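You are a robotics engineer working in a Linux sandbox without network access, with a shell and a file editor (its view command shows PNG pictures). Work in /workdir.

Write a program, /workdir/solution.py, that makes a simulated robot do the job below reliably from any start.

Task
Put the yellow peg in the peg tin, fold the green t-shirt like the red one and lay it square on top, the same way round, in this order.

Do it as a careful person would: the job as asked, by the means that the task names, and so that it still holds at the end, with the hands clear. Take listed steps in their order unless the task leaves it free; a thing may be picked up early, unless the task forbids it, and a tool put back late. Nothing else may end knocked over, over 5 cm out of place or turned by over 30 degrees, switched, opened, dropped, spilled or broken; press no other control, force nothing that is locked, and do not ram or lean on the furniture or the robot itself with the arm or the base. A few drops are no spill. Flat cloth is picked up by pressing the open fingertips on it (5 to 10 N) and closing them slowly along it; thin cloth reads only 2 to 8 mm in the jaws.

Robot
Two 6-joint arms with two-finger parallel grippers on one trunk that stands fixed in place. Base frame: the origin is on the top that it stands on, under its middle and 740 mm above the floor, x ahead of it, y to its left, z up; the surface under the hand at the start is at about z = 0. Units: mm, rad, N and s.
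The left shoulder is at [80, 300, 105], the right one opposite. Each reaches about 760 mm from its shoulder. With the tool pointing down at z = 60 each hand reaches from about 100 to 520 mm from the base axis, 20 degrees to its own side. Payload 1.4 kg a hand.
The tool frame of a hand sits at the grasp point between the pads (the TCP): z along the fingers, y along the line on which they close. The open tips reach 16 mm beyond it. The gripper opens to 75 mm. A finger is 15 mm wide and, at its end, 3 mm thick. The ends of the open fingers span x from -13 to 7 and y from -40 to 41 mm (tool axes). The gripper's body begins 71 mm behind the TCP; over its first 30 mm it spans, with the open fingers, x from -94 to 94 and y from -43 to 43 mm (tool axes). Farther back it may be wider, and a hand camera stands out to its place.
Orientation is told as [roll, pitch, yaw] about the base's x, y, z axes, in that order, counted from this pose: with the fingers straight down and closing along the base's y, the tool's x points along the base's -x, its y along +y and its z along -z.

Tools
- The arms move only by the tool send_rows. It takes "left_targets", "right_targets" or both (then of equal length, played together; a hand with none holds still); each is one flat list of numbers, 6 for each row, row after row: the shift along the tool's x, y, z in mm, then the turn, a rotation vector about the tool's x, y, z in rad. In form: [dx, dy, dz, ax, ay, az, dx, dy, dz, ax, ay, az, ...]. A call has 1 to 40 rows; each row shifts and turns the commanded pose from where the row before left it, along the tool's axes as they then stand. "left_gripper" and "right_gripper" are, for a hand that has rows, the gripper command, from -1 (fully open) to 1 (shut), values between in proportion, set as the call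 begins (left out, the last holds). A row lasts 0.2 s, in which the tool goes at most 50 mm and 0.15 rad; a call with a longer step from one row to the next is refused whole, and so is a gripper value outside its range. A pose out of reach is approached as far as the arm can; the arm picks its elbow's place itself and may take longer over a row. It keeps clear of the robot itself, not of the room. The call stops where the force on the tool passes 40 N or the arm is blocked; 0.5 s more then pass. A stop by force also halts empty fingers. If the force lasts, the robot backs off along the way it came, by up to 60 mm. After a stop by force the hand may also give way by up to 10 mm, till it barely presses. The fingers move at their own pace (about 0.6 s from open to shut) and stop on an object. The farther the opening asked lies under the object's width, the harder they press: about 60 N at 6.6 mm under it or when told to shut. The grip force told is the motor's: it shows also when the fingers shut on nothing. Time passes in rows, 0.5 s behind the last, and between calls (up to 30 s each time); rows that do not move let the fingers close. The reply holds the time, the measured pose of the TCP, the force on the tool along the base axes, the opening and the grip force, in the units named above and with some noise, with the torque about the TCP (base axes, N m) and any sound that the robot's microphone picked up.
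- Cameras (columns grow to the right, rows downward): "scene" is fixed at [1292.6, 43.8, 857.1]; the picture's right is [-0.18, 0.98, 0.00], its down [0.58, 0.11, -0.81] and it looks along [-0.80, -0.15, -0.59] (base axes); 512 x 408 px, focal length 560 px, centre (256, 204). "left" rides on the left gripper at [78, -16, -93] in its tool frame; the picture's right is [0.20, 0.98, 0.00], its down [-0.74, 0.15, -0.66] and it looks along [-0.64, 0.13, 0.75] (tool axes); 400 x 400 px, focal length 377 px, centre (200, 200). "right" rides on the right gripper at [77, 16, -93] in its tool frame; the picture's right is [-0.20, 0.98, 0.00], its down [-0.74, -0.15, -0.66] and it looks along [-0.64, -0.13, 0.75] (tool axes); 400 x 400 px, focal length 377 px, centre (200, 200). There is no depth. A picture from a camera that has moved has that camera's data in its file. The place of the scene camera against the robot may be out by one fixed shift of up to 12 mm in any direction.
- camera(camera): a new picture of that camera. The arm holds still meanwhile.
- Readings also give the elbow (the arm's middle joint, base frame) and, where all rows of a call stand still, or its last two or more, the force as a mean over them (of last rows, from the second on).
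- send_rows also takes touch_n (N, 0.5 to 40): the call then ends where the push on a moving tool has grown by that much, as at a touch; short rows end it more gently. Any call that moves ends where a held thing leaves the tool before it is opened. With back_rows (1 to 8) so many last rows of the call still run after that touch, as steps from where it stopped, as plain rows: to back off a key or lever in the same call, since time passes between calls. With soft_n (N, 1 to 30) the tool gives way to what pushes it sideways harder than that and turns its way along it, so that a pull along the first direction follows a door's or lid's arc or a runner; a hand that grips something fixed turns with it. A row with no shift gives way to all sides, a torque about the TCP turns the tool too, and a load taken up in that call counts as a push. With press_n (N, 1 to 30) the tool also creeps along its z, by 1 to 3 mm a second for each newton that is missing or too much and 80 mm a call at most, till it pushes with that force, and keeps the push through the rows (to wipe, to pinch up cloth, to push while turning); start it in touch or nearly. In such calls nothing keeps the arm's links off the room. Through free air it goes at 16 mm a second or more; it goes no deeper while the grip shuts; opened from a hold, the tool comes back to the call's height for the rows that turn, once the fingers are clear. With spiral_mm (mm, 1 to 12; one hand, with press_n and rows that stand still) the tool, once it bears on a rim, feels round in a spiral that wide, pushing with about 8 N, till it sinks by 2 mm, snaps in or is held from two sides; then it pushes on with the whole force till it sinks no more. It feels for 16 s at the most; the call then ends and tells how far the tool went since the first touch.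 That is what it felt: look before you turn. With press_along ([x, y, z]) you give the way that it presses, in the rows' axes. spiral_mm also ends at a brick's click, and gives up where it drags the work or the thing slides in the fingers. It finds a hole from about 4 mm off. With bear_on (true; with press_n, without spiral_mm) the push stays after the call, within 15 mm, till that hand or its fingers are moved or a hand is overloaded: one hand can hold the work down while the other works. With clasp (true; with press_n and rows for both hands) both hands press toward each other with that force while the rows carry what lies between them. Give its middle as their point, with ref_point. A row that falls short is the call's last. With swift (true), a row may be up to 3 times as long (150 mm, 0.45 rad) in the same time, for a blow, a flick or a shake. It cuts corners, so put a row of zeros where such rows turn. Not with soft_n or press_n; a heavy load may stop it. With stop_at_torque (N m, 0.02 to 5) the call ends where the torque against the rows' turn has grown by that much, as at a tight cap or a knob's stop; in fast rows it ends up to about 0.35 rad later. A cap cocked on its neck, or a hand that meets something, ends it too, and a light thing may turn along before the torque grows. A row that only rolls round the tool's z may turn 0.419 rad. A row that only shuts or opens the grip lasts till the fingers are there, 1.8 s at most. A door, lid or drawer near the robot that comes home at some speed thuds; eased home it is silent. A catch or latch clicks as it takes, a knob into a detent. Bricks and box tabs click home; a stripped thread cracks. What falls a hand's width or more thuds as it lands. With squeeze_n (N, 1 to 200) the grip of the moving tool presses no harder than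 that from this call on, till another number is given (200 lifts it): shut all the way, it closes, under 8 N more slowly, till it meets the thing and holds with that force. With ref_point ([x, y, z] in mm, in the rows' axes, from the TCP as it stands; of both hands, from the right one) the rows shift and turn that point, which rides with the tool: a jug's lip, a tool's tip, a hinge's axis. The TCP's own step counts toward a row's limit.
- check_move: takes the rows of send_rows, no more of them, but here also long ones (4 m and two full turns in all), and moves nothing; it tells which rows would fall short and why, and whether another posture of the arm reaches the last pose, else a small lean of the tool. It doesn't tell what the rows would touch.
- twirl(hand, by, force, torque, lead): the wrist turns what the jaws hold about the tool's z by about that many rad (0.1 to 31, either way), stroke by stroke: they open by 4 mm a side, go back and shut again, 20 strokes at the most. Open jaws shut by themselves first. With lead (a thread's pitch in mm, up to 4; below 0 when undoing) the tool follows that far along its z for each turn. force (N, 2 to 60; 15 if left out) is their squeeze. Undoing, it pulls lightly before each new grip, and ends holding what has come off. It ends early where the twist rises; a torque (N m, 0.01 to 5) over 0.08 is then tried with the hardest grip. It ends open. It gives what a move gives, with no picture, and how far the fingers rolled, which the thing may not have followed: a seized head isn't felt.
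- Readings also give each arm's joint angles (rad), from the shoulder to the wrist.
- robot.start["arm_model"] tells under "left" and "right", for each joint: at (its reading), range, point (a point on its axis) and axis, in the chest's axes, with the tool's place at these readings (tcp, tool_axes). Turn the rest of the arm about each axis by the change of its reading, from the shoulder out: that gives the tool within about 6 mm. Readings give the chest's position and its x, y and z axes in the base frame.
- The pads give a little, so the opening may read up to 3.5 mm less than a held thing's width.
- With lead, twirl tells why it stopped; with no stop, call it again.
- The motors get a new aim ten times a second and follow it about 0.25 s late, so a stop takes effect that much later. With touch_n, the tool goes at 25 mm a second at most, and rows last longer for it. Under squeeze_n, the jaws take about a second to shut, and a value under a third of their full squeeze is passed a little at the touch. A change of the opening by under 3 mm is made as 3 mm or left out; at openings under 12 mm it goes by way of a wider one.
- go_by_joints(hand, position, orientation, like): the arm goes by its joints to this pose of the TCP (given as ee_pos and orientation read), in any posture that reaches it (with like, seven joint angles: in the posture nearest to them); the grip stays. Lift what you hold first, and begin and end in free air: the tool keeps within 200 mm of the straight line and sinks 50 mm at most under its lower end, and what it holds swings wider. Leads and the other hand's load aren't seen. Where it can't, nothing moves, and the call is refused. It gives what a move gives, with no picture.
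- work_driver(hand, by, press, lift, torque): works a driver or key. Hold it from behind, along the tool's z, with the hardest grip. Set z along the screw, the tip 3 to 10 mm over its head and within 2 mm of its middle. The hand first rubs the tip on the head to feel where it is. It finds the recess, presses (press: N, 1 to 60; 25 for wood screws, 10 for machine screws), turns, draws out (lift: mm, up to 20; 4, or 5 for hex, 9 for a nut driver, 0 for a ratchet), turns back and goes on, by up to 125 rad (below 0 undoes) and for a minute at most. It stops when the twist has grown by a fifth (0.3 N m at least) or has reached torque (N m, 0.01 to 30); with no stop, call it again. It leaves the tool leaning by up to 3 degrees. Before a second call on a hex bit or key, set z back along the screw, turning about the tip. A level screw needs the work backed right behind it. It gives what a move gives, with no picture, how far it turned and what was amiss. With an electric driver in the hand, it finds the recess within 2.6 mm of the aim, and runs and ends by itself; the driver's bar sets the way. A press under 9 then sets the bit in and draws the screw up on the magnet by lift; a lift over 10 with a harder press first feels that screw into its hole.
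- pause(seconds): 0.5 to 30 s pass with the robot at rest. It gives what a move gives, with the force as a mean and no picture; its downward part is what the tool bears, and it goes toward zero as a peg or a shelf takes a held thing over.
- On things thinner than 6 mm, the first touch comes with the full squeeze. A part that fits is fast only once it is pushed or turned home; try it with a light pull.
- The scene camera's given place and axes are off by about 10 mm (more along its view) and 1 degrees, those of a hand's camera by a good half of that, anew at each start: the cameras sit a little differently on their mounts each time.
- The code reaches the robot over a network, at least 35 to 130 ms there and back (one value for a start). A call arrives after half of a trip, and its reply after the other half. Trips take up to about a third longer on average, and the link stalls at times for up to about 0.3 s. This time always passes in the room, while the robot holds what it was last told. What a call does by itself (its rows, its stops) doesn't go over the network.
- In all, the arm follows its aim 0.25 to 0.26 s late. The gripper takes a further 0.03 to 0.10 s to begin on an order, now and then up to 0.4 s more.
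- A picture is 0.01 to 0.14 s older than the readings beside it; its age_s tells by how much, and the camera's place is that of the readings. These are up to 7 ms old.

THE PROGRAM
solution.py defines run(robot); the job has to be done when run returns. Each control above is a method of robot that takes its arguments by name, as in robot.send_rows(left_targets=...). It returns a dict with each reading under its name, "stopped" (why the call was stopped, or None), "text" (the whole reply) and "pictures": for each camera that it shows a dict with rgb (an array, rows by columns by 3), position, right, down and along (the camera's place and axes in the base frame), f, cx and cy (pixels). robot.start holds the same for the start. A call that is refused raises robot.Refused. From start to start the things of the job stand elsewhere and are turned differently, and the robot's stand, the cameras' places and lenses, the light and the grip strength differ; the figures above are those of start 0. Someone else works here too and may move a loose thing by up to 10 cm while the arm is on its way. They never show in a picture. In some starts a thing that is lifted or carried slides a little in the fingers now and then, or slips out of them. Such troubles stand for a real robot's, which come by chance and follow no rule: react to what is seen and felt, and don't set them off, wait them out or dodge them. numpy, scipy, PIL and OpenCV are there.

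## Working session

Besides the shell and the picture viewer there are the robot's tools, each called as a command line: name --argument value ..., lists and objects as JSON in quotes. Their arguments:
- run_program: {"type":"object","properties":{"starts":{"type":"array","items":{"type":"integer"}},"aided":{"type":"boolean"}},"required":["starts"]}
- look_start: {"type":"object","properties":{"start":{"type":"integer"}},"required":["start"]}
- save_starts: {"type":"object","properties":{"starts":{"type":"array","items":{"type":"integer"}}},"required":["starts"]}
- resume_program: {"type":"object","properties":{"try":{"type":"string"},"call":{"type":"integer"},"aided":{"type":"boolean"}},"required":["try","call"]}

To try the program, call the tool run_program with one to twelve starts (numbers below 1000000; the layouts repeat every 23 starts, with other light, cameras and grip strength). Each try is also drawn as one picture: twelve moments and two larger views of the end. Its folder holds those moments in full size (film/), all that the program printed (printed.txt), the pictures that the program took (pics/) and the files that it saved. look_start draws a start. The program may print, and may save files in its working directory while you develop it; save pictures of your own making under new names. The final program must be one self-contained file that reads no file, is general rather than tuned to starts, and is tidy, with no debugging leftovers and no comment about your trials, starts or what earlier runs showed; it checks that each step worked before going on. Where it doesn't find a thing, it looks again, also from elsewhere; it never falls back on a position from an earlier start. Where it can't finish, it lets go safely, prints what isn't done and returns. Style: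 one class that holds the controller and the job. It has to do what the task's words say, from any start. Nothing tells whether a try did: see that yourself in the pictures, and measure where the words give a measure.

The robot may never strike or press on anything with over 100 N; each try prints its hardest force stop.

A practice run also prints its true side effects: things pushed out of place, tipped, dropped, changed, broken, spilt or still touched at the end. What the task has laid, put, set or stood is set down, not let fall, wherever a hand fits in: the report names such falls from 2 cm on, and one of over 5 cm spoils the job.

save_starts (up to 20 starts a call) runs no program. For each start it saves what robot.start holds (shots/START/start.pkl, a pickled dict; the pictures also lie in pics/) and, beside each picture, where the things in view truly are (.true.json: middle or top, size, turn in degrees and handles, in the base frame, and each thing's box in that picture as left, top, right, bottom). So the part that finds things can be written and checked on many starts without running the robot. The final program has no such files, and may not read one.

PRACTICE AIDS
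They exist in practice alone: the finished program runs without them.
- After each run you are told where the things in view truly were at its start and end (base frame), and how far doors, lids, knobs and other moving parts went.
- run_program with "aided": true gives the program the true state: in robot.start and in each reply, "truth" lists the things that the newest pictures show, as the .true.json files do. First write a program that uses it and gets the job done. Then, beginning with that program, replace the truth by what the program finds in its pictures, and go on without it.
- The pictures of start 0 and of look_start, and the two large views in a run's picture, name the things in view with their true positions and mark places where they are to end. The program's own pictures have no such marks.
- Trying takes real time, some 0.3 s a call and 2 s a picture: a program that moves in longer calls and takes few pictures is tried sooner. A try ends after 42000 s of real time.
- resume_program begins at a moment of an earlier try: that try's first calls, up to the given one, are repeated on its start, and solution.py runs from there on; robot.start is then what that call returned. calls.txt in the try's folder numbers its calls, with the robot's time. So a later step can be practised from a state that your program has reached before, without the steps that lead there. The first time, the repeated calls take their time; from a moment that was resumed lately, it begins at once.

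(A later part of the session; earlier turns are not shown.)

View /workdir/view/t.png

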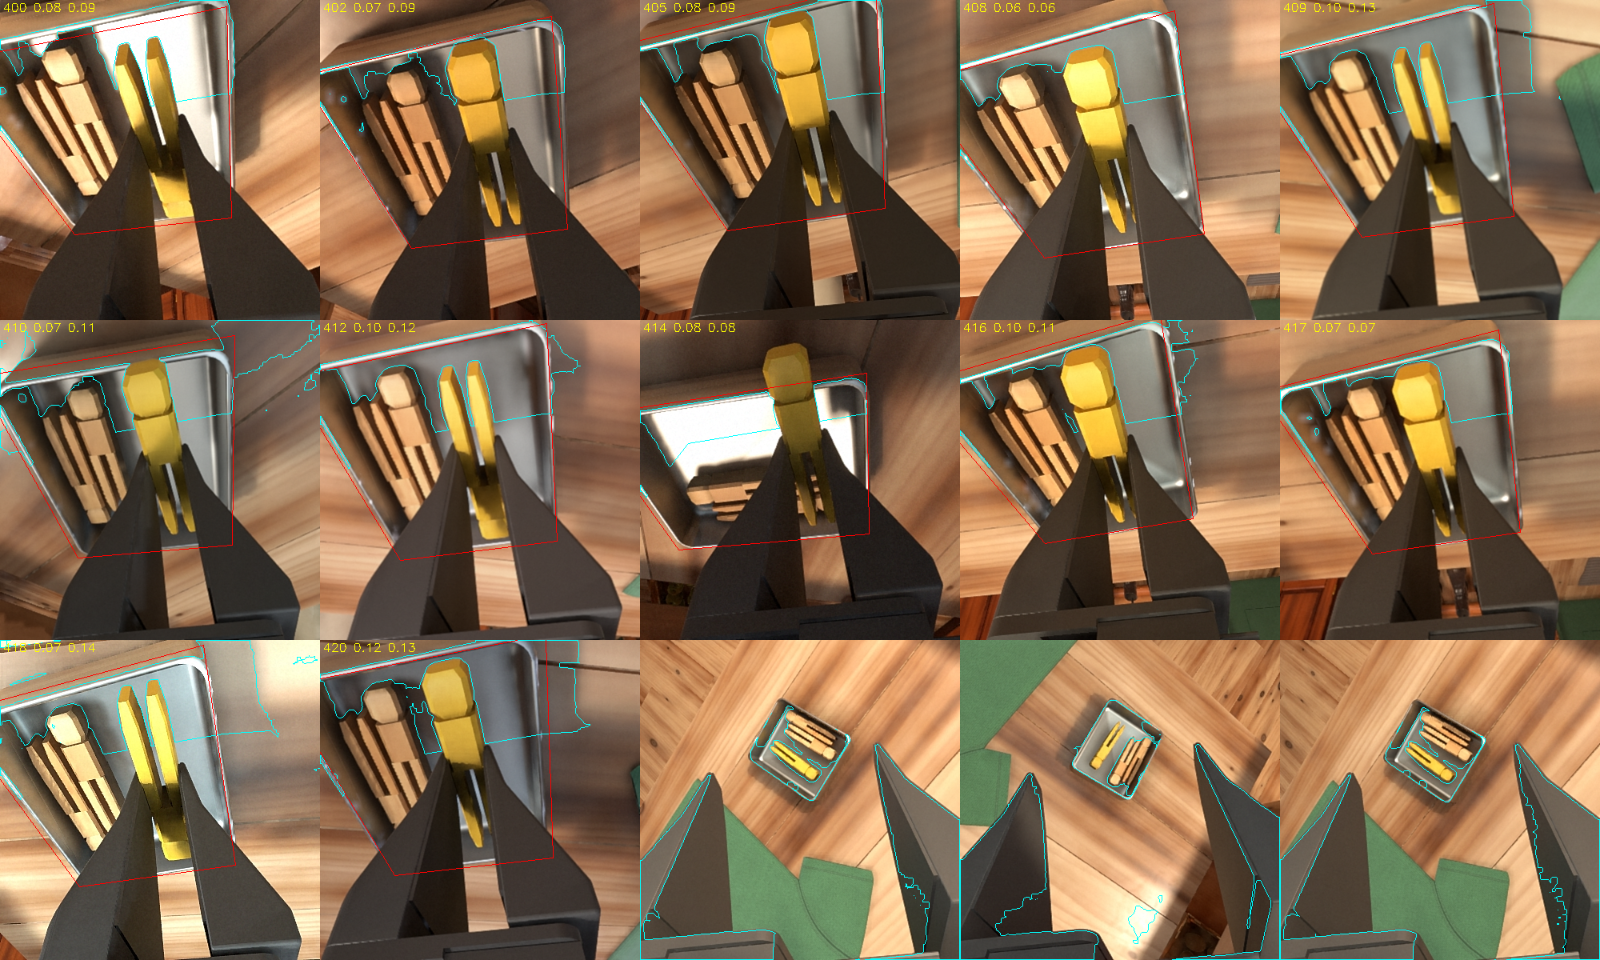

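```bash
cd /workdir; ls; ls dev; ls runs | tail -30; wc -l dev/job.py; sed -n 1,330p dev/job.py
```

```text
dev
pics
runs
shots
solution.py
start0
view
__pycache__
base.py
cal.pkl
cal.py
cal2.pkl
cal2.py
cal3.pkl
cal3.py
cal4.py
cal5.py
cal6.py
cal7.py
coll.pkl
coll.py
dry.py
exp_drag.py
exp_fold.py
fake.py
fk.sh
job.py
kin.py
lay.py
layouts.pkl
lin.pkl
m2.py
mk.sh
mont.py
outline.py
prep.pkl
prep.py
rect.py
rl.py
stages.py
stiff.py
strip.py
tail.py
tile.py
views.py
vis.py
016_start187
017_start187
018_start187
019_start187
020_start187
021_start187
022_start299
022_start300
022_start301
022_start303
022_start304
022_start305
022_start308
022_start309
022_start312
022_start316
022_start319
022_start321
023_start400
023_start402
023_start405
023_start408
023_start409
023_start410
023_start412
023_start414
023_start416
023_start417
023_start418
023_start420
861 dev/job.py
"""Put the yellow peg in its tin, fold the green t-shirt and lay it on the red one.

Lengths are in mm and headings in degrees. A place is (x, y, heading); (u, v)
are the coordinates along that heading and to its left. A shirt's heading runs
from its collar to its other end.

The arms and their cameras are first calibrated on the outline of the flat
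shirt. Its sides are then folded in, its collar end is folded over to the hem,
and the packet is turned on the table and drawn up onto the pile.
"""
from types import SimpleNamespace

import cv2
import numpy as np
from scipy.ndimage import binary_fill_holes, map_coordinates
from scipy.optimize import least_squares, minimize
from scipy.spatial.transform import Rotation

HANDS = ("left", "right")
SIDE = {"left": 1, "right": -1}
JOINTS = [0, 1, 3, 4, 5, 6]
DOWN = np.diag([-1.0, 1.0, -1.0])
TIP = np.array([-3.0, 0.0, 16.0])
OPEN = 75

# Spread of an arm's errors: joint offsets, camera turn, camera shift, hand shift.
ERROR_SPREAD = np.r_[np.radians([0.5, 0.5, 0.6, 2.3, 1.3, 1.5] + [0.4] * 3), [3.5] * 3, [3.0] * 3]

# The open fingers in the right hand's picture.
FINGERS = (
    [(0, 232), (55, 170), (60, 155), (112, 152), (124, 190), (134, 280), (130, 352),
     (215, 360), (228, 400), (0, 400)],
    [(278, 118), (338, 114), (400, 168), (400, 400), (345, 400), (343, 325), (312, 315),
     (298, 220), (278, 155)],
)

# The part of the table that is searched, as a grid.
CELL = 2.0
TABLE_X = np.arange(0, 740, CELL)
TABLE_Y = np.arange(-520, 780, CELL)

# Half the outline of the flat shirt, from the middle of its neck, and the things' sizes.
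HALF_SHIRT = np.array([
    (0, 0), (-2.2, 20.9), (-4.5, 31.1), (-8.6, 42.9), (-16.5, 53.5), (-6.7, 63.9), (-2.2, 72.6),
    (33.8, 162.6), (84.4, 249.3), (96.8, 260), (186.7, 203.5), (169.5, 166), (434.5, 166),
])
SHIRT = np.vstack([HALF_SHIRT, HALF_SHIRT[:0:-1] * (1, -1)])
SHIRT_LENGTH = 434.5
SHIRT_MIDDLE = np.array([SHIRT_LENGTH / 2, 0])
SLEEVE_GRIP = (137, 222)
FOLDED = np.array([222.0, 184.0])
PEG = np.array([90.0, 16.0])
TIN = np.array([135.0, 110.0])
TIN_RIM, TIN_FLOOR = 35, 4


def wrap(angle, period=360):
    return (angle + period / 2) % period - period / 2


def turning(heading):
    c, s = np.cos(np.radians(heading)), np.sin(np.radians(heading))
    return np.array([[c, s], [-s, c]])


def spot(place, uv):
    """Table coordinates of points given in a place's own."""
    return place[:2] + np.asarray(uv, float) @ turning(place[2])


def local(place, xy):
    """A place's own coordinates of points on the table."""
    return (np.asarray(xy, float) - place[:2]) @ turning(place[2]).T


def bearing(vector):
    return np.degrees(np.arctan2(vector[1], vector[0]))


def rectangle(size):
    return np.array([(1, 1), (-1, 1), (-1, -1), (1, -1)]) * size / 2


def about(axis, angle):
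    x, y, z = axis
    cross = np.array([[0, -z, y], [z, 0, -x], [-y, x, 0]])
    return np.eye(3) + np.sin(angle) * cross + (1 - np.cos(angle)) * cross @ cross


def attitude(yaw, lean=0, tilt=0):
    """Tool axes: fingers leaning toward the yaw, and tilted about it toward its right."""
    return Rotation.from_euler("ZXY", [yaw, -tilt, -lean], degrees=True).as_matrix() @ DOWN


def arch(start, end, peak, count):
    """Points on the half ellipse from start (left out) to end."""
    start, end = np.array(start, float), np.array(end, float)
    angles = np.linspace(0, np.pi, count + 1)[1:]
    points = start + np.outer((1 - np.cos(angles)) / 2, end - start)
    points[:, 2] += (peak - points[:, 2]) * np.sin(angles)
    return list(points)


def filled(polygon, half, cell):
    """A square mask, reaching `half` from the origin, that is 1 inside the polygon."""
    middle = int(half / cell)
    mask = np.zeros((2 * middle + 1,) * 2, np.uint8)
    corners = np.round((polygon[:, ::-1] / cell + middle) * 16).astype(np.int32)
    return cv2.fillPoly(mask, [corners], 1, shift=4)


def disc(radius):
    return cv2.getStructuringElement(cv2.MORPH_ELLIPSE, (2 * int(radius / CELL) + 1,) * 2)


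def colours(rgb):
    """Masks of the things' colours, by ratios that bear changes of the light."""
    r, g, b = np.moveaxis(np.log(cv2.GaussianBlur(rgb, (0, 0), 0.8) + 4), -1, 0)
    greenness = 2 * g - r - b
    # Glare makes wood pale, so bright pixels have to be more neutral to count as grey.
    grey = (r - b < np.interp(g, np.log([170, 220]), [0.3, 0.12])) & (abs(greenness) < 0.15)
    closed = cv2.morphologyEx(grey.astype(np.uint8), cv2.MORPH_CLOSE, np.ones((5, 5)))
    return {
        "green": (r - g < -0.15) & (greenness > 0.3),
        "red": (r - g > 0.55) & (greenness < -0.35),
        "yellow": (r - b > 0.6) & (greenness > 0.35),
        "grey": grey,
        "within grey": binary_fill_holes(closed),
    }


def green_edges(rgb):
    """Pixels (column, row) where green cloth borders on something reddish, such as wood."""
    blurred = cv2.GaussianBlur(rgb, (0, 0), 0.7)
    excess = blurred[..., 1] - blurred[..., 0]
    share = excess / (blurred[..., 1] + blurred[..., 0] + 10)
    points = []
    for axis, a, b in ((0, excess[:-1], excess[1:]), (1, excess[:, :-1], excess[:, 1:])):
        crossing = (a > 0) != (b > 0)
        found = np.argwhere(crossing).astype(float)
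        found[:, axis] += a[crossing] / (a - b)[crossing]
        points.append(found)
    points = np.vstack(points).T
    slopes = np.gradient(cv2.GaussianBlur(excess, (0, 0), 1.2))
    inward = np.array([map_coordinates(slope, points, order=1) for slope in slopes])
    inward /= np.linalg.norm(inward, axis=0) + 1e-9
    inside, near, far = (map_coordinates(share, points + k * inward, order=1) for k in (3, -3, -5))
    return points.T[(inside > 0.06) & (near < -0.05) & (far < -0.05), ::-1]


class Job:
    """The controller of both arms and the job that it does with them."""

    def __init__(self, robot):
        self.robot = robot
        self.readings = robot.start
        self.arms = {hand: self.model_arm(hand) for hand in HANDS}
        for hand in HANDS:
            self.take_readings_as_command(hand)
        inside = filled(SHIRT - SHIRT_MIDDLE, 350, 0.5)
        self.shirt_field = 0.5 * (cv2.distanceTransform(1 - inside, cv2.DIST_L2, 0)
                                  - cv2.distanceTransform(inside, cv2.DIST_L2, 0))
        self.cloth = self.size = self.tin = self.pile = None

    # ------------------------------------------------------------ the arms' model

    def model_arm(self, hand):
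        start = self.robot.start
        given, chest = start["arm_model"][hand], np.array(start["chest position"])
        points = np.array(given["point"])[JOINTS] + chest
        axes = np.array(given["axis"])[JOINTS]
        axes /= np.linalg.norm(axes, axis=1)[:, None]
        tcp = np.array(given["tcp"]) + chest
        tool = Rotation.from_matrix(np.array(given["tool_axes"]).T).as_matrix()
        wrist = points[4] + axes[4] * ((points[5] - points[4]) @ axes[4])
        picture = start["pictures"][hand]
        arm = SimpleNamespace(
            at=np.array(given["at"])[JOINTS], limits=np.array(given["range"])[JOINTS],
            points=points, axes=axes, tcp=tcp, tool=tool, base=points[0, :2],
            wrist_to_tcp=tool.T @ (tcp - wrist),
            links=np.linalg.norm(np.diff([*points[1:4], wrist], axis=0), axis=1),
            sign=np.sign([axes[0, 2], 1, 1, 1, -axes[4] @ tool[:, 0], -axes[5] @ tool[:, 2]]),
            lens=tool.T @ (picture["position"] - tcp),
            lens_axes=tool.T @ np.array([picture[k] for k in ("right", "down", "along")]).T,
            error=np.zeros(len(ERROR_SPREAD)), shift=np.zeros(3))
        arm.zero = arm.at - arm.sign * self.link_angles(arm, tcp, tool)[0]
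        arm.home = arm.zero + arm.sign * self.link_angles(arm, (400, arm.base[1], 100), DOWN)[0]
        return arm

    @staticmethod
    def forward(arm, joints):
        """The TCP and the tool's axes that the joint angles give."""
        turn, shift = np.eye(3), np.zeros(3)
        for point, axis, angle in zip(arm.points, arm.axes, joints - arm.at):
            step = about(axis, angle)
            shift = shift + turn @ (point - step @ point)
            turn = turn @ step
        return turn @ arm.tcp + shift, turn @ arm.tool

    @staticmethod
    def link_angles(arm, tcp, tool):
        """The angles between the links for a pose, and how much more the arm could stretch."""
        upper, fore, last = arm.links
        wrist = tcp - tool @ arm.wrist_to_tcp
        out = wrist[:2] - arm.base
        swing = np.arctan2(out[1], out[0])
        m = about((0, 0, 1), -swing) @ tool @ DOWN
        pitch = np.arctan2(m[0, 2], m[2, 2])
        x = np.hypot(*out) - np.hypot(*(arm.points[1, :2] - arm.base)) + last * np.sin(pitch)
        z = wrist[2] - arm.points[1, 2] + last * np.cos(pitch)
        bend = np.arccos(np.clip((x * x + z * z - upper ** 2 - fore ** 2) / (2 * upper * fore), -1, 1))
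        rise = np.arctan2(x, z) - np.arctan2(fore * np.sin(bend), upper + fore * np.cos(bend))
        angles = [swing, rise, bend, pitch - rise - bend,
                  -np.arcsin(np.clip(m[1, 2], -1, 1)), np.arctan2(m[1, 0], m[1, 1])]
        return np.array(angles), upper + fore - np.hypot(x, z)

    def set_error(self, hand, error):
        arm = self.arms[hand]
        arm.error = error
        arm.shift = (self.forward(arm, arm.home)[0] + error[12:]
                     - self.forward(arm, arm.home + error[:6])[0])

    def true_pose(self, hand, joints):
        arm = self.arms[hand]
        tcp, tool = self.forward(arm, joints + arm.error[:6])
        return tcp + arm.shift, tool

    def solve(self, hand, tip, tool):
        """Joint angles that truly put the fingertips there, and their margin to the limits."""
        arm = self.arms[hand]
        angles, spare = self.link_angles(arm, tip - tool @ TIP - arm.shift, tool)
        joints = arm.zero + arm.sign * angles - arm.error[:6]
        return joints, min(*(joints - arm.limits[:, 0]), *(arm.limits[:, 1] - joints),
                           spare / 100 - 0.02)

    def reach(self, hand, xy, z, tool):
        """Joint angles for a pose, leaning outward where it is far and inward near the base."""
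        out = xy - self.arms[hand].base
        radius = np.hypot(*out)
        axis = np.array([out[1], -out[0], 0]) / radius
        for lean in np.arange(min(0, 0.3 * (radius - 230)), 70):
            joints, margin = self.solve(hand, np.r_[xy, z], about(axis, np.radians(lean)) @ tool)
            if margin > 0.07:
                return joints
        raise RuntimeError(f"the {hand} hand can't reach {np.round(np.r_[xy, z])}")

    def facing(self, hand, xy, heading):
        """That heading or its opposite, whichever points away from the arm's base."""
        outward = bearing(xy - self.arms[hand].base)
        return outward + wrap(heading - outward, 180)

    def joints(self, hand):
        return np.array(self.readings[f"{hand}_joint angles"])[JOINTS]

    def tip(self, hand, joints=None):
        tcp, tool = self.true_pose(hand, self.joints(hand) if joints is None else joints)
        return tcp + tool @ TIP

    def gap(self, hand):
        return self.readings[f"{hand}_finger_gap"]

    # ------------------------------------------------------------ moving

    def take_readings_as_command(self, hand):
        arm = self.arms[hand]
        arm.aim = self.joints(hand)
        arm.command = self.forward(arm, arm.aim)

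    def rows_to(self, hand, goal, count):
        """`count` rows from the command to the goal's joint angles, and the pose they end in."""
        arm = self.arms[hand]
        tcp, tool = arm.command
        rows = []
        for joints in np.linspace(arm.aim, goal, count + 1)[1:]:
            next_tcp, next_tool = self.forward(arm, joints)
            rows.append(np.r_[tool.T @ (next_tcp - tcp),
                              Rotation.from_matrix(tool.T @ next_tool).as_rotvec()])
            tcp, tool = next_tcp, next_tool
        return np.array(rows), (tcp, tool)

    def move(self, paths, gap=None, step=46, turn=0.14, **options):
        """Lead hands together through their lists of joint angles; False if stopped short."""
        rows = {hand: [] for hand in paths}
        for goals in zip(*paths.values()):
            count, excess = 1, np.inf
            while excess > 1:
                legs = {hand: self.rows_to(hand, goal, count) for hand, goal in zip(paths, goals)}
                excess = max((np.linalg.norm(leg.reshape(-1, 2, 3), axis=2) / (step, turn)).max()
                             for leg, _ in legs.values())
                count = int(count * excess) + 1
            for (hand, (leg, pose)), goal in zip(legs.items(), goals):
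                rows[hand] += leg.tolist()
                self.arms[hand].aim, self.arms[hand].command = goal, pose
        for first in range(0, max(map(len, rows.values())), 40):
            call = dict(options)
            for hand in paths:
                call[f"{hand}_targets"] = sum(rows[hand][first:first + 40], [])
                if gap is not None:
                    call[f"{hand}_gripper"] = 1 - 2 * gap / OPEN
            self.readings = self.robot.send_rows(**call)
            if self.readings["stopped"] or "out of reach" in self.readings["text"]:
                for hand in paths:
                    self.take_readings_as_command(hand)
                return False
        return True

    def travel(self, hand, goal, gap=OPEN):
        """Go through free air, on a way that is no lower than its ends."""
        for _ in range(2):
            start = self.arms[hand].aim
            floor = min(self.tip(hand, start)[2], self.tip(hand, goal)[2], 130) - 5
            shares = np.linspace(0, 1, 9)[1:, None]
            for raised in np.arange(0, 0.6, 0.1):
                way = start + shares * (goal - start)
                way[:, 1] -= raised * np.sin(np.pi * shares[:, 0])
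                if min(self.tip(hand, joints)[2] for joints in way) > floor:
                    break
            if self.move({hand: list(way) if raised else [goal]}, gap):
                return
        raise RuntimeError(f"the {hand} arm is blocked on its way")

    def rise(self, hand, z, gap=None):
        """Take the load off the hand where it stands and lift it straight up."""
        here, tip = self.joints(hand), self.tip(hand)
        tool = self.true_pose(hand, here)[1]
        heights = np.linspace(tip[2], max(z, tip[2]), 4)[1:]
        self.move({hand: [here] + [self.reach(hand, tip[:2], h, tool) for h in heights]}, gap)

    def overview(self, hand, target, roll, slant):
        """Joint angles from which the hand's camera sees the target from as high as it can."""
```

```bash
cd /workdir; sed -n 330,900p dev/job.py
```

```text
        """Joint angles from which the hand's camera sees the target from as high as it can."""
        arm = self.arms[hand]
        sight = arm.lens_axes @ (0, -0.15, 1) / np.hypot(0.15, 1)

        def cost(joints):
            tcp, tool = self.true_pose(hand, joints)
            lens = tcp + tool @ arm.lens
            ray = np.r_[target, 0] - lens
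            ray /= np.linalg.norm(ray)
            return (-lens[2] + 30000 * np.sum((ray - tool @ sight) ** 2)
                    + 2 * max(0, np.degrees(np.arccos(-ray[2])) - slant) ** 2)

        swing = np.radians(bearing(target - arm.base))
        guess = [-swing - 0.45 * roll, -0.2, 1.3, 1.45, 1.57 - 0.6 * roll, 2.0 * roll]
        return minimize(cost, guess, bounds=arm.limits + (0.08, -0.08), options={"maxiter": 60}).x

    def park(self, hand):
        self.travel(hand, self.overview(hand, np.array([410.0, SIDE[hand] * 420]), -1, 25))

    # ------------------------------------------------------------ seeing

    def look(self, hand):
        """Take a picture with the hand's camera."""
        picture = self.robot.camera(camera=hand)["pictures"][hand]
        joints = self.joints(hand)
        tcp, tool = self.forward(self.arms[hand], joints)
        rgb = picture["rgb"].astype(np.float32)
        shot = SimpleNamespace(
            hand=hand, joints=joints, focal=picture["f"], colours=colours(rgb),
            centre=np.array([picture["cx"], picture["cy"]]) - 0.5,
            lens=tool.T @ (picture["position"] - tcp),
            axes=tool.T @ np.array([picture[k] for k in ("right", "down", "along")]).T)
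        hidden = [np.array(finger, np.int32) for finger in FINGERS]
        if self.gap(hand) < OPEN - 10:
            hidden = [cv2.convexHull(np.vstack(hidden))]
        shot.clear = cv2.fillPoly(np.ones(rgb.shape[:2], np.float32), hidden, 0)[:, ::-SIDE[hand]]
        edges = green_edges(rgb)
        edges = edges[shot.clear[edges[:, 1].astype(int), edges[:, 0].astype(int)] > 0]
        edges = edges[self.rays(shot, edges)[1][:, 2] < -0.35]
        shot.edges = edges[self.on_plane(shot, edges, 0)[:, 0] < TABLE_X[-1]]
        return shot

    def look_from_above(self, hand, target, roll, slant):
        self.travel(hand, self.overview(hand, np.array(target, float), roll, slant))
        return self.look(hand)

    def look_from_near(self, hand, xy, z, yaw):
        self.travel(hand, self.reach(hand, xy, z, attitude(yaw)))
        return self.look(hand)

    def survey(self, hand, target, slant, find, name, shots=()):
        """Look from one side after another till `find` is sure; its result and the pictures.

        `find` gives a place and a score, which is 1 or more where it is sure.
        """
        shots = list(shots)
        side = SIDE[hand]
        views = [(np.add(target, offset), roll)
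                 for offset in ((0, 0), (80, 0), (0, side * 110), (-80, 0), (0, -side * 110))
                 for roll in (side, -side)]
        while True:
            place, score = find(shots[-2:]) if shots else (None, 0)
            if score >= 1:
                return place, shots[-2:]
            if not views:
                raise RuntimeError(f"can't make out {name}")
            aim, roll = views.pop(0)
            if score > 0.5 and len(shots) % 4:
                aim = place[:2]
            shots.append(self.look_from_above(hand, aim, roll, slant))

    def camera_pose(self, shot):
        error = self.arms[shot.hand].error
        tcp, tool = self.true_pose(shot.hand, shot.joints)
        return (tcp + tool @ (shot.lens + error[9:12]),
                tool @ Rotation.from_rotvec(error[6:9]).as_matrix() @ shot.axes)

    def rays(self, shot, pixels):
        lens, axes = self.camera_pose(shot)
        return lens, np.c_[(pixels - shot.centre) / shot.focal, np.ones(len(pixels))] @ axes.T

    def on_plane(self, shot, pixels, z):
        lens, rays = self.rays(shot, pixels)
        return lens[:2] + rays[:, :2] * (z - lens[2]) / rays[:, 2:]

    def evidence(self, shots, colour, z):
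        """A map of the table: 1 where the colour shows at that height, -1 where not, 0 unseen."""
        x, y = np.meshgrid(TABLE_X, TABLE_Y, indexing="ij")
        total = np.zeros(x.shape, np.float32)
        for shot in shots:
            lens, axes = self.camera_pose(shot)
            seen = (np.dstack([x, y, np.full(x.shape, z)]) - lens) @ axes
            pixels = shot.centre + shot.focal * seen[..., :2] / np.maximum(seen[..., 2:], 1)
            votes = np.where(shot.colours[colour], shot.clear, -shot.clear)
            total += cv2.remap(votes, pixels.astype(np.float32), None, cv2.INTER_LINEAR)
        return np.clip(total, -1, 1)

    @staticmethod
    def match(evidence, outline, headings, rim=12, near=None, within=0):
        """The place where an outline fits a map best, and how well: 1 if all seen and perfect."""
        solid = cv2.morphologyEx(evidence, cv2.MORPH_CLOSE, disc(22))
        half = np.linalg.norm(outline, axis=1).max() + rim + CELL
        allowed = np.ones(solid.shape, bool)
        if near is not None:
            allowed = np.hypot(TABLE_X[:, None] - near[0], TABLE_Y - near[1]) <= within
        best = (None, -np.inf)
        for heading in headings:
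            inside = filled(outline @ turning(heading), half, CELL).astype(np.float32)
            around = cv2.dilate(inside, disc(rim)) - inside
            kernel = (inside / inside.sum() - around / around.sum()) / 2
            score = cv2.filter2D(solid, -1, kernel, borderType=cv2.BORDER_CONSTANT)
            i, j = np.unravel_index(np.where(allowed, score, -1).argmax(), score.shape)
            if score[i, j] > best[1]:
                best = (np.array([TABLE_X[i], TABLE_Y[j], heading]), float(score[i, j]))
        return best

    @staticmethod
    def sample(evidence, place, size):
        """A map's values over a rectangle at a place, as rows along its heading."""
        u, v = np.meshgrid(*(np.linspace(-0.5, 0.5, 21) * side for side in size), indexing="ij")
        cells = (spot(place, np.dstack([u, v])) - (TABLE_X[0], TABLE_Y[0])) / CELL
        return map_coordinates(evidence, np.moveaxis(cells, -1, 0), order=1)

    def off_shirt(self, place, points):
        """How far points lie outside the outline of the flat shirt."""
        cells = 2 * (local(place, points) - SHIRT_MIDDLE).T + len(self.shirt_field) // 2
        return map_coordinates(self.shirt_field, cells, order=1, mode="nearest")

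    def find_shirt(self, shots, outline=SHIRT):
        """The rough place of the shirt's neck."""
        place, score = self.match(self.evidence(shots, "green", 3), outline - SHIRT_MIDDLE,
                                  range(-30, 31, 3), rim=50)
        return np.r_[spot(place, -SHIRT_MIDDLE), place[2]], score / 0.55

    def find_folded(self, shots, z):
        """The place and the size of the folded shirt; sure once all four sides are seen."""
        place, score = self.match(self.evidence(shots, "green", z), rectangle(self.size),
                                  self.cloth[2] + np.arange(-36, 37, 4), rim=30)
        points = np.vstack([self.on_plane(shot, shot.edges, z) for shot in shots])

        def misfit(box):
            outside = np.max(abs(local(box, points)) - box[3:] / 2, axis=1)
            return np.r_[outside, 0.2 * (box[3:] - self.size)]

        box = np.r_[place, self.size]
        for scale in (10, 3):
            box = least_squares(misfit, box, loss="cauchy", f_scale=scale).x
        uv = local(box, points[abs(misfit(box)[:-2]) < 5])
        sides = (np.c_[uv, -uv] - np.tile(box[3:] / 2, 2)).argmax(axis=1)
        whole = np.bincount(sides, minlength=4).min() >= 20
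        return box, min(score / 0.6, 1 if whole else 0.9)

    def find_pile(self, shots):
        """The red shirt's place; its print lies at the end away from the collar."""
        evidence = self.evidence(shots, "red", 32)
        outline = rectangle(FOLDED - (0, 6))
        rough = self.match(evidence, outline, range(-90, 90, 6))[0]
        place, score = self.match(evidence, outline, rough[2] + np.arange(-5, 6))
        printed = np.mean(self.sample(evidence, place, FOLDED - 30) < -0.5, axis=1)
        return place + (0, 0, 180 * (printed[:10].sum() > printed[11:].sum())), score / 0.7

    def find_peg(self, shots):
        place, score = self.match(self.evidence(shots, "yellow", 10), rectangle(PEG), range(0, 180, 4))
        return place, score / 0.65

    def find_tin(self, shots):
        evidence = self.evidence(shots, "within grey", TIN_RIM - 8)
        place, score = self.match(evidence, rectangle(TIN + 4), range(0, 180, 3))
        return place, score / 0.64

    def measure_cloth(self, z=12):
        """Look where the folded shirt lies now, and how large it is."""
        box, _ = self.survey("left", self.cloth[:2], 40, lambda shots: self.find_folded(shots, z),
                             "the folded shirt")
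        self.cloth, self.size = box[:3], box[3:]

    def measure_pile(self):
        target = (400, 490) if self.pile is None else self.pile[:2]
        self.pile, _ = self.survey("left", target, 25, self.find_pile, "the red shirt")

    # ------------------------------------------------------------ calibration

    def fit_arms(self, shots):
        """Fit the arms' errors and the shirt's place to the outline; the misfit that is left."""
        shots = [shot for shot in shots if len(shot.edges) > 20]
        edges = [shot.edges[::max(1, len(shot.edges) // 150)] for shot in shots]
        spread = np.r_[50, 50, 10, ERROR_SPREAD, ERROR_SPREAD]
        centre = np.r_[self.cloth, np.zeros(2 * len(ERROR_SPREAD))]

        def distances(x):
            self.cloth, *errors = np.split(centre + x * spread, [3, 3 + len(ERROR_SPREAD)])
            for hand, error in zip(HANDS, errors):
                self.set_error(hand, error)
            return [self.off_shirt(self.cloth, self.on_plane(shot, pixels, 3))
                    for shot, pixels in zip(shots, edges)]

        def misfit(x, scale, weight):
            d = np.concatenate(distances(x))
            return np.r_[weight * np.sign(d) * np.sqrt(np.log1p((d / scale) ** 2)), x]

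        x = np.zeros(len(spread))
        for stage in ((20, 0.5), (6, 0.5), (2, 0.25)):
            x = least_squares(misfit, x, args=stage, max_nfev=12).x
        return np.percentile(abs(np.concatenate(distances(x))), 70)

    def calibrate(self):
        for _ in range(2):
            for hand in HANDS:
                self.park(hand)
            self.cloth, _ = self.survey("right", (400, 90), 48, self.find_shirt, "the green shirt")
            shots = []
            for hand in reversed(HANDS):
                side = SIDE[hand]
                for roll in (side, -side):
                    shots.append(self.look_from_above(hand, spot(self.cloth, (260, 0)), roll, 48))
                self.fit_arms(shots)
                for grip, yaw in (((200, 130), -90), (SLEEVE_GRIP, 0)):
                    xy = spot(self.cloth, np.multiply(grip, (1, side)))
                    shots.append(self.look_from_near(hand, xy, 122, self.cloth[2] + side * yaw))
                self.park(hand)
            if self.fit_arms(shots) < 4:
                return
        raise RuntimeError("the pictures don't agree on the outline of the green shirt")

    # ------------------------------------------------------------ the peg

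    def put_peg_in_tin(self):
        hand = "right"
        self.tin = peg = np.array([420, -240, 0])
        for tries_left in range(4, -1, -1):
            self.tin, shots = self.survey(hand, self.tin[:2], 25, self.find_tin, "the peg tin")
            peg, _ = self.survey(hand, peg[:2], 25, self.find_peg, "the yellow peg", shots)
            if np.all(abs(local(self.tin, spot(peg, [(-40, 0), (40, 0)]))) < TIN / 2):
                self.park(hand)
                return
            hold = self.pick_peg(peg) if tries_left else None
            if hold is not None:
                grey = self.evidence(shots, "grey", TIN_FLOOR + 8)
                slots = [np.r_[spot(self.tin, (0, v)), self.tin[2]] for v in (-21, 21)]
                free = max(slots, key=lambda slot: self.sample(grey, slot, (90, 36)).mean())
                self.set_peg_down(free, *hold)
            self.rise(hand, 110)
        raise RuntimeError("the yellow peg is not in the tin")

    def pick_peg(self, peg):
        """Take the peg by its middle; the hand's yaw, lean and height at the grip, or None."""
        hand = "right"
        for z, back in ((105, 45), (45, 15)):
            yaw = self.facing(hand, peg[:2], peg[2])
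            shot = self.look_from_near(hand, spot(np.r_[peg[:2], yaw], (-back, 0)), z, yaw)
            seen, score = self.find_peg([shot])
            if score < 0.65 or np.hypot(*(seen - peg)[:2]) > 25:
                return None
            peg = seen if z > 100 else peg
        tool = self.true_pose(hand, self.reach(hand, peg[:2], 4, attitude(yaw)))[1]
        z = 3 + 8 * abs(tool[2, 1])
        self.move({hand: [self.reach(hand, peg[:2], h, tool) for h in (40, 26, 26)]}, 42, step=15)
        xy = 2 * peg[:2] - self.tip(hand)[:2]
        if not self.move({hand: [self.reach(hand, xy, z, tool)] * 2}, step=8):
            return None
        self.move({hand: [self.arms[hand].aim] * 6}, 0, squeeze_n=30)
        if not 9 < self.gap(hand) < 23:
            self.move({hand: [self.arms[hand].aim] * 2}, 42, squeeze_n=200)
            return None
        along = self.true_pose(hand, self.joints(hand))[1][:2, 2] @ turning(yaw)[0]
        return yaw, np.degrees(np.arcsin(along)), self.tip(hand)[2]

    def set_peg_down(self, slot, yaw, lean, height):
        """Carry the peg low and level to its place in the tin and let go on the floor of it."""
        hand = "right"
        high, here = height + TIN_RIM + 11, np.r_[self.tip(hand)[:2], yaw]

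        def pose(place, z):
            return self.reach(hand, place[:2], z, attitude(place[2], lean))

        slot = np.r_[slot[:2], self.facing(hand, slot[:2], slot[2])]
        before = np.r_[spot(slot, (-25, 0)), slot[2]]
        self.rise(hand, high)
        if self.gap(hand) > 9 and self.move(
                {hand: [pose(place, high) for place in np.linspace(here, before, 6)]}, step=30):
            grey = self.evidence([self.look(hand)], "within grey", TIN_RIM - 8)
            outline = rectangle(TIN + 4)
            expected = self.match(grey, outline, [self.tin[2]], near=self.tin, within=10)[1]
            best = self.match(grey, outline, self.tin[2] + np.arange(-30, 31, 5),
                              near=self.tin, within=120)[1]
            if expected > max(0.1, 0.7 * best):
                self.move({hand: [pose(slot, high)] * 2}, step=15)
                slot[:2] += slot[:2] - self.tip(hand)[:2]
                self.move({hand: [pose(slot, height + TIN_FLOOR - 1)] * 2}, step=10)
            else:
                self.move({hand: [pose(place, high) for place in np.linspace(before, here, 6)]}, step=30)
                self.move({hand: [pose(here, height)] * 2}, step=10)
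        self.move({hand: [self.arms[hand].aim] * 3}, 28, squeeze_n=200)

    # ------------------------------------------------------------ the shirt

    def pinch(self, hands, pose, opening, depth):
        """Press open fingertips on the cloth and close them along it; where they touched it."""
        for z in (depth, depth - 4, depth - 8):
            self.move({hand: [pose(hand, z + 24), pose(hand, z)] for hand in hands}, opening, step=13)
            touched = [self.tip(hand)[:2] for hand in hands]
            self.move({hand: [pose(hand, z - 0.2 * k) for k in range(1, 5)] for hand in hands}, 0)
            if min(self.gap(hand) for hand in hands) > 1.2:
                return touched
            self.move({hand: [pose(hand, z + k) for k in (10, 12, 14, 45)] for hand in hands}, opening)
        raise RuntimeError("the fingers get no hold of the green shirt")

    def locate_sleeve(self, hand, first):
        """Fit the shirt's place to its unfolded part; how far out its other side lies."""
        side = SIDE[hand]
        outline = SHIRT.copy()
        if not first:
            outline[:, 1] = side * np.maximum(side * outline[:, 1], -FOLDED[1] / 2)

        def fit(shots):
            points = np.vstack([self.on_plane(shot, shot.edges, 3) for shot in shots])
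            flat = points[side * local(self.cloth, points)[:, 1] > (-300 if first else -55)]
            for scale in (8, 2):
                self.cloth = least_squares(self.off_shirt, self.cloth, args=(flat,),
                                           loss="cauchy", f_scale=scale).x
            return local(self.cloth, points) * (1, side)

        for _ in range(3):
            self.cloth, shots = self.survey(hand, spot(self.cloth, (240, 0)), 48,
                                            lambda shots: self.find_shirt(shots, outline), "the shirt")
            fit(shots)
            grip = spot(self.cloth, np.multiply(SLEEVE_GRIP, (1, side)))
            near = self.look_from_near(hand, grip, 122, self.cloth[2])
            misfit = abs(self.off_shirt(self.cloth, self.on_plane(near, near.edges, 3)))
            if len(misfit) > 20 and np.median(misfit) < 10:
                u, v = fit(shots + [near]).T
                far_side = v[(u > 60) & (u < 410) & (v < -55)]
                return -np.median(far_side) if len(far_side) else FOLDED[1] / 2
        raise RuntimeError(f"the {hand} sleeve is not where it should be")

    def fold_side(self, hand, first):
        """Carry a sleeve over the shirt's back, so that the whole side folds in behind it."""
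        side = SIDE[hand]
        other_line = self.locate_sleeve(hand, first)
        line = FOLDED[1] / 2 + 2
        if not first:
            line += np.clip(line - other_line, -8, 8)

        def pose(u, v, z):
            return self.reach(hand, spot(self.cloth, (u, side * v)), z, attitude(self.cloth[2]))

        self.travel(hand, pose(*SLEEVE_GRIP, 50), 40)
        touched, = self.pinch([hand], lambda _, z: pose(*SLEEVE_GRIP, z), 40, -8)
        u, v = local(self.cloth, touched) * (1, side)
        end_u, end_v = u - 17, 2 * line - v + 24
        way = [(*SLEEVE_GRIP, 14)] + arch((*SLEEVE_GRIP, 14), (end_u, end_v, 16), 58, 6)
        if not self.move({hand: [pose(*point) for point in way]}, step=140, turn=0.42, swift=True):
            raise RuntimeError(f"the {hand} sleeve slipped from the fingers")
        away = ((3, 17), (9, 17), (25, 18), (45, 22), (60, 35), (65, 70))
        self.move({hand: [pose(end_u, end_v - on, z) for on, z in away]}, 18)
        self.rise(hand, 110)
        self.park(hand)

    def slide(self, route, grip, yaw, depth):
        """Press the open left fingertips on the cloth and lead it over the table through places."""
        hand, start = "left", self.cloth

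        def pose(place, z):
            return self.reach(hand, spot(place, grip), z, attitude(yaw + place[2] - start[2]))

        self.travel(hand, pose(start, 75))
        self.move({hand: [pose(start, depth + 32), pose(start, depth)]}, step=15)
        places = [place for a, b in zip([start] + route, route) for place in np.linspace(a, b, 7)[1:]]
        if self.move({hand: [pose(place, depth) for place in places]}, step=25):
            lag = np.r_[spot(route[-1], grip) - self.tip(hand)[:2], 0]
            self.move({hand: [pose(route[-1] + lag, depth)] * 2}, step=15)
        self.rise(hand, 80)
        self.cloth = route[-1]
        self.measure_cloth()

    def tin_edge(self):
        """How far the tin reaches to the left."""
        return spot(self.tin, rectangle(TIN))[:, 1].max()

    def centre_strip(self):
        """Slide the shirt, its sides folded in, to where both hands reach both of its ends."""
        self.cloth = np.r_[spot(self.cloth, SHIRT_MIDDLE), self.cloth[2]]
        self.size = np.array([SHIRT_LENGTH, FOLDED[1]])
        self.measure_cloth()
        for _ in range(4):
            lowest = max(25, self.tin_edge() + 115)
            goal = np.array([155 + SHIRT_LENGTH / 2, np.clip(self.cloth[1], lowest, max(lowest, 55)), 0])
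            if np.all(abs(goal - self.cloth) < (10, 15, 5)):
                return
            way = local(self.cloth, goal[:2])
            grip = way / max(abs(way) / (120, 40))
            yaw = self.facing("left", spot(self.cloth, grip), bearing(goal - self.cloth))
            self.slide([goal], grip, yaw, -6)
        raise RuntimeError("the green shirt can't be slid into the reach of both hands")

    def fold_across(self):
        """Carry both shoulders over to the hem, which turns the collar and the print up."""
        neck = np.r_[spot(self.cloth, (self.size[0] / 2 - SHIRT_LENGTH, 0)), self.cloth[2]]
        grip_u, grip_v = 12, 68

        def pose(hand, u, v, z):
            yaw = neck[2] - SIDE[hand] * np.interp(u, (0, 200), (100, 90))
            return self.reach(hand, spot(neck, (u, SIDE[hand] * v)), z, attitude(yaw, 28))

        def together(points, gap=None):
            return self.move({hand: [pose(hand, *point) for point in points] for hand in HANDS}, gap)

        for hand in HANDS:
            self.travel(hand, pose(hand, grip_u + 70, grip_v + 30, 70), 46)
        together([(grip_u, grip_v, 50)])
        touched = self.pinch(HANDS, lambda hand, z: pose(hand, grip_u, grip_v, z), 46, -4)
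        end = SHIRT_LENGTH + 2 - local(neck, touched)[:, 0].mean()
        if not together([(grip_u, grip_v, 16)] + arch((grip_u, grip_v, 14), (end, grip_v, 22), 90, 15)):
            raise RuntimeError("the shoulders slipped from the fingers")
        away = ((3, 22), (9, 22), (25, 23), (40, 33), (45, 70))
        together([(end + on, grip_v, z) for on, z in away] + [(end, grip_v + 90, 90)], 20)
        self.park("right")
        self.cloth = np.r_[spot(neck, (SHIRT_LENGTH - FOLDED[0] / 2 + 15, 0)), neck[2] + 180]
        self.size = FOLDED
        self.measure_cloth()

    def turn_packet(self):
        """Slide the packet to a free part of the table and turn it to the pile's heading."""
        self.measure_pile()
        pile_edge = spot(self.pile, rectangle(FOLDED))[:, 1].min()
        free = np.array([400, min(max(150, self.tin_edge() + 170), pile_edge - 165)])
        turn = 1.08 * wrap(self.pile[2] - self.cloth[2])
        yaw = bearing((free + self.cloth[:2]) / 2 - self.arms["left"].base) - turn / 2
        self.slide([np.r_[free, self.cloth[2] + share * turn] for share in (0.1, 1)], (0, 0), yaw, -2)

    def bring_beside_pile(self):
        """Slide the packet to the pile's right, in line with it."""
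        for _ in range(4):
            self.measure_pile()
            across = np.r_[self.pile[:2], wrap(self.pile[2], 180)]
            turn = wrap(self.pile[2] - self.cloth[2])
            along, aside = local(across, self.cloth[:2])
            if abs(along) < 14 and abs(aside + 225) < 14 and abs(turn) < 3.5:
                return
            goal = np.r_[spot(across, (0, -225)), self.cloth[2] + 1.08 * turn]
            yaw = bearing(goal[:2] - self.arms["left"].base) - turn
            if abs(wrap(yaw - bearing(self.cloth[:2] - self.arms["left"].base))) > 100:
                yaw = self.facing("left", self.cloth[:2], yaw)
            self.slide([goal], (0, 0), yaw, -2)
        raise RuntimeError("the folded shirt can't be lined up with the pile")

    def draw_onto_pile(self):
        """Pinch the packet's edge next to the pile, lift it over the pile and lay it down."""
        hand, opening = "left", 56
        across = np.r_[self.pile[:2], wrap(self.pile[2], 180)]
        packet = np.r_[self.cloth[:2], wrap(self.cloth[2], 180)]
        grip = spot(packet, (0, self.size[1] / 2 - 12))
        grip_u, grip_v = local(across, grip)
        end = self.size[1] / 2 - 28
        way = [(grip_v + 10, 35), (-115, 130), (-60, 148), (-15, 170), (10, 165), (35, 140),
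               (end - 5, 100), (end, 58)]
        away = [(end + on, 58 + up) for on, up in ((3, 0), (10, 0), (25, 2), (35, 14), (35, 54))]

        def tilted(tip, heading, lean, most, least=-40):
            for tilt in range(most, least, -1):
                joints, margin = self.solve(hand, tip, attitude(heading, lean, tilt))
                if margin > 0.06:
                    return joints
            return None

        def over_pile(v, z, lean, least=-40):
            u = np.interp(v, (grip_v, -60), (grip_u, 0))
            return tilted(np.r_[spot(across, (u, v)), z], across[2], lean, 15 if v < -100 else 10, least)

        def at_grip(_, z):
            return tilted(np.r_[grip, z + 7], packet[2], lean, 15)

        lean = next((lean for least in (-5, -15, -25, -35) for lean in range(0, 35, 2)
                     if all(over_pile(*point, lean, least) is not None for point in way + away)), None)
        if lean is None or at_grip(hand, 75) is None:
            raise RuntimeError("the pile is out of reach")
        self.travel(hand, at_grip(hand, 75), opening)
        self.pinch([hand], at_grip, opening, -10)
        if not self.move({hand: [over_pile(*point, lean) for point in way]}, step=33):
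            raise RuntimeError("the folded shirt slipped from the fingers")
        self.move({hand: [over_pile(*point, lean) for point in away]}, 30)
        self.rise(hand, 140)
        self.cloth = self.pile

    def check_pile(self):
        self.measure_cloth(z=55)
        off = np.abs(local(self.pile, spot(self.cloth, rectangle(self.size))) - rectangle(FOLDED)).max()
        if off > 25:
            raise RuntimeError(f"the green shirt lies {off:.0f} mm off the red one")

    # ------------------------------------------------------------ the job

    def steps(self):
        return [
            ("looking over the table", self.calibrate),
            ("putting the peg in the tin", self.put_peg_in_tin),
            ("folding the right side", lambda: self.fold_side("right", True)),
            ("folding the left side", lambda: self.fold_side("left", False)),
            ("centring the shirt", self.centre_strip),
            ("folding the shirt across", self.fold_across),
            ("turning the shirt", self.turn_packet),
            ("lining the shirt up with the pile", self.bring_beside_pile),
            ("laying the shirt on the pile", self.draw_onto_pile),
            ("checking the pile", self.check_pile),
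        ]

    def withdraw(self):
        """Let go of what is still held and lift the hands clear."""
        for hand in HANDS:
            try:
                if self.tip(hand)[2] < 120:
                    self.move({hand: [self.joints(hand)] * 3}, max(30, min(OPEN, self.gap(hand))))
                    self.rise(hand, 130)
                self.park(hand)
            except (RuntimeError, self.robot.Refused) as trouble:
                print(f"The {hand} hand could not withdraw: {trouble}.")

    def run(self):
        steps = self.steps()
        try:
            while steps:
                steps[0][1]()
                steps.pop(0)
        except (RuntimeError, self.robot.Refused) as trouble:
            print(f"Stopped: {trouble}. Not done: {', '.join(name for name, _ in steps)}.")
        else:
            print("The peg is in the tin and the green shirt lies folded on the red one.")
        self.withdraw()


def run(robot):
    Job(robot).run()
```

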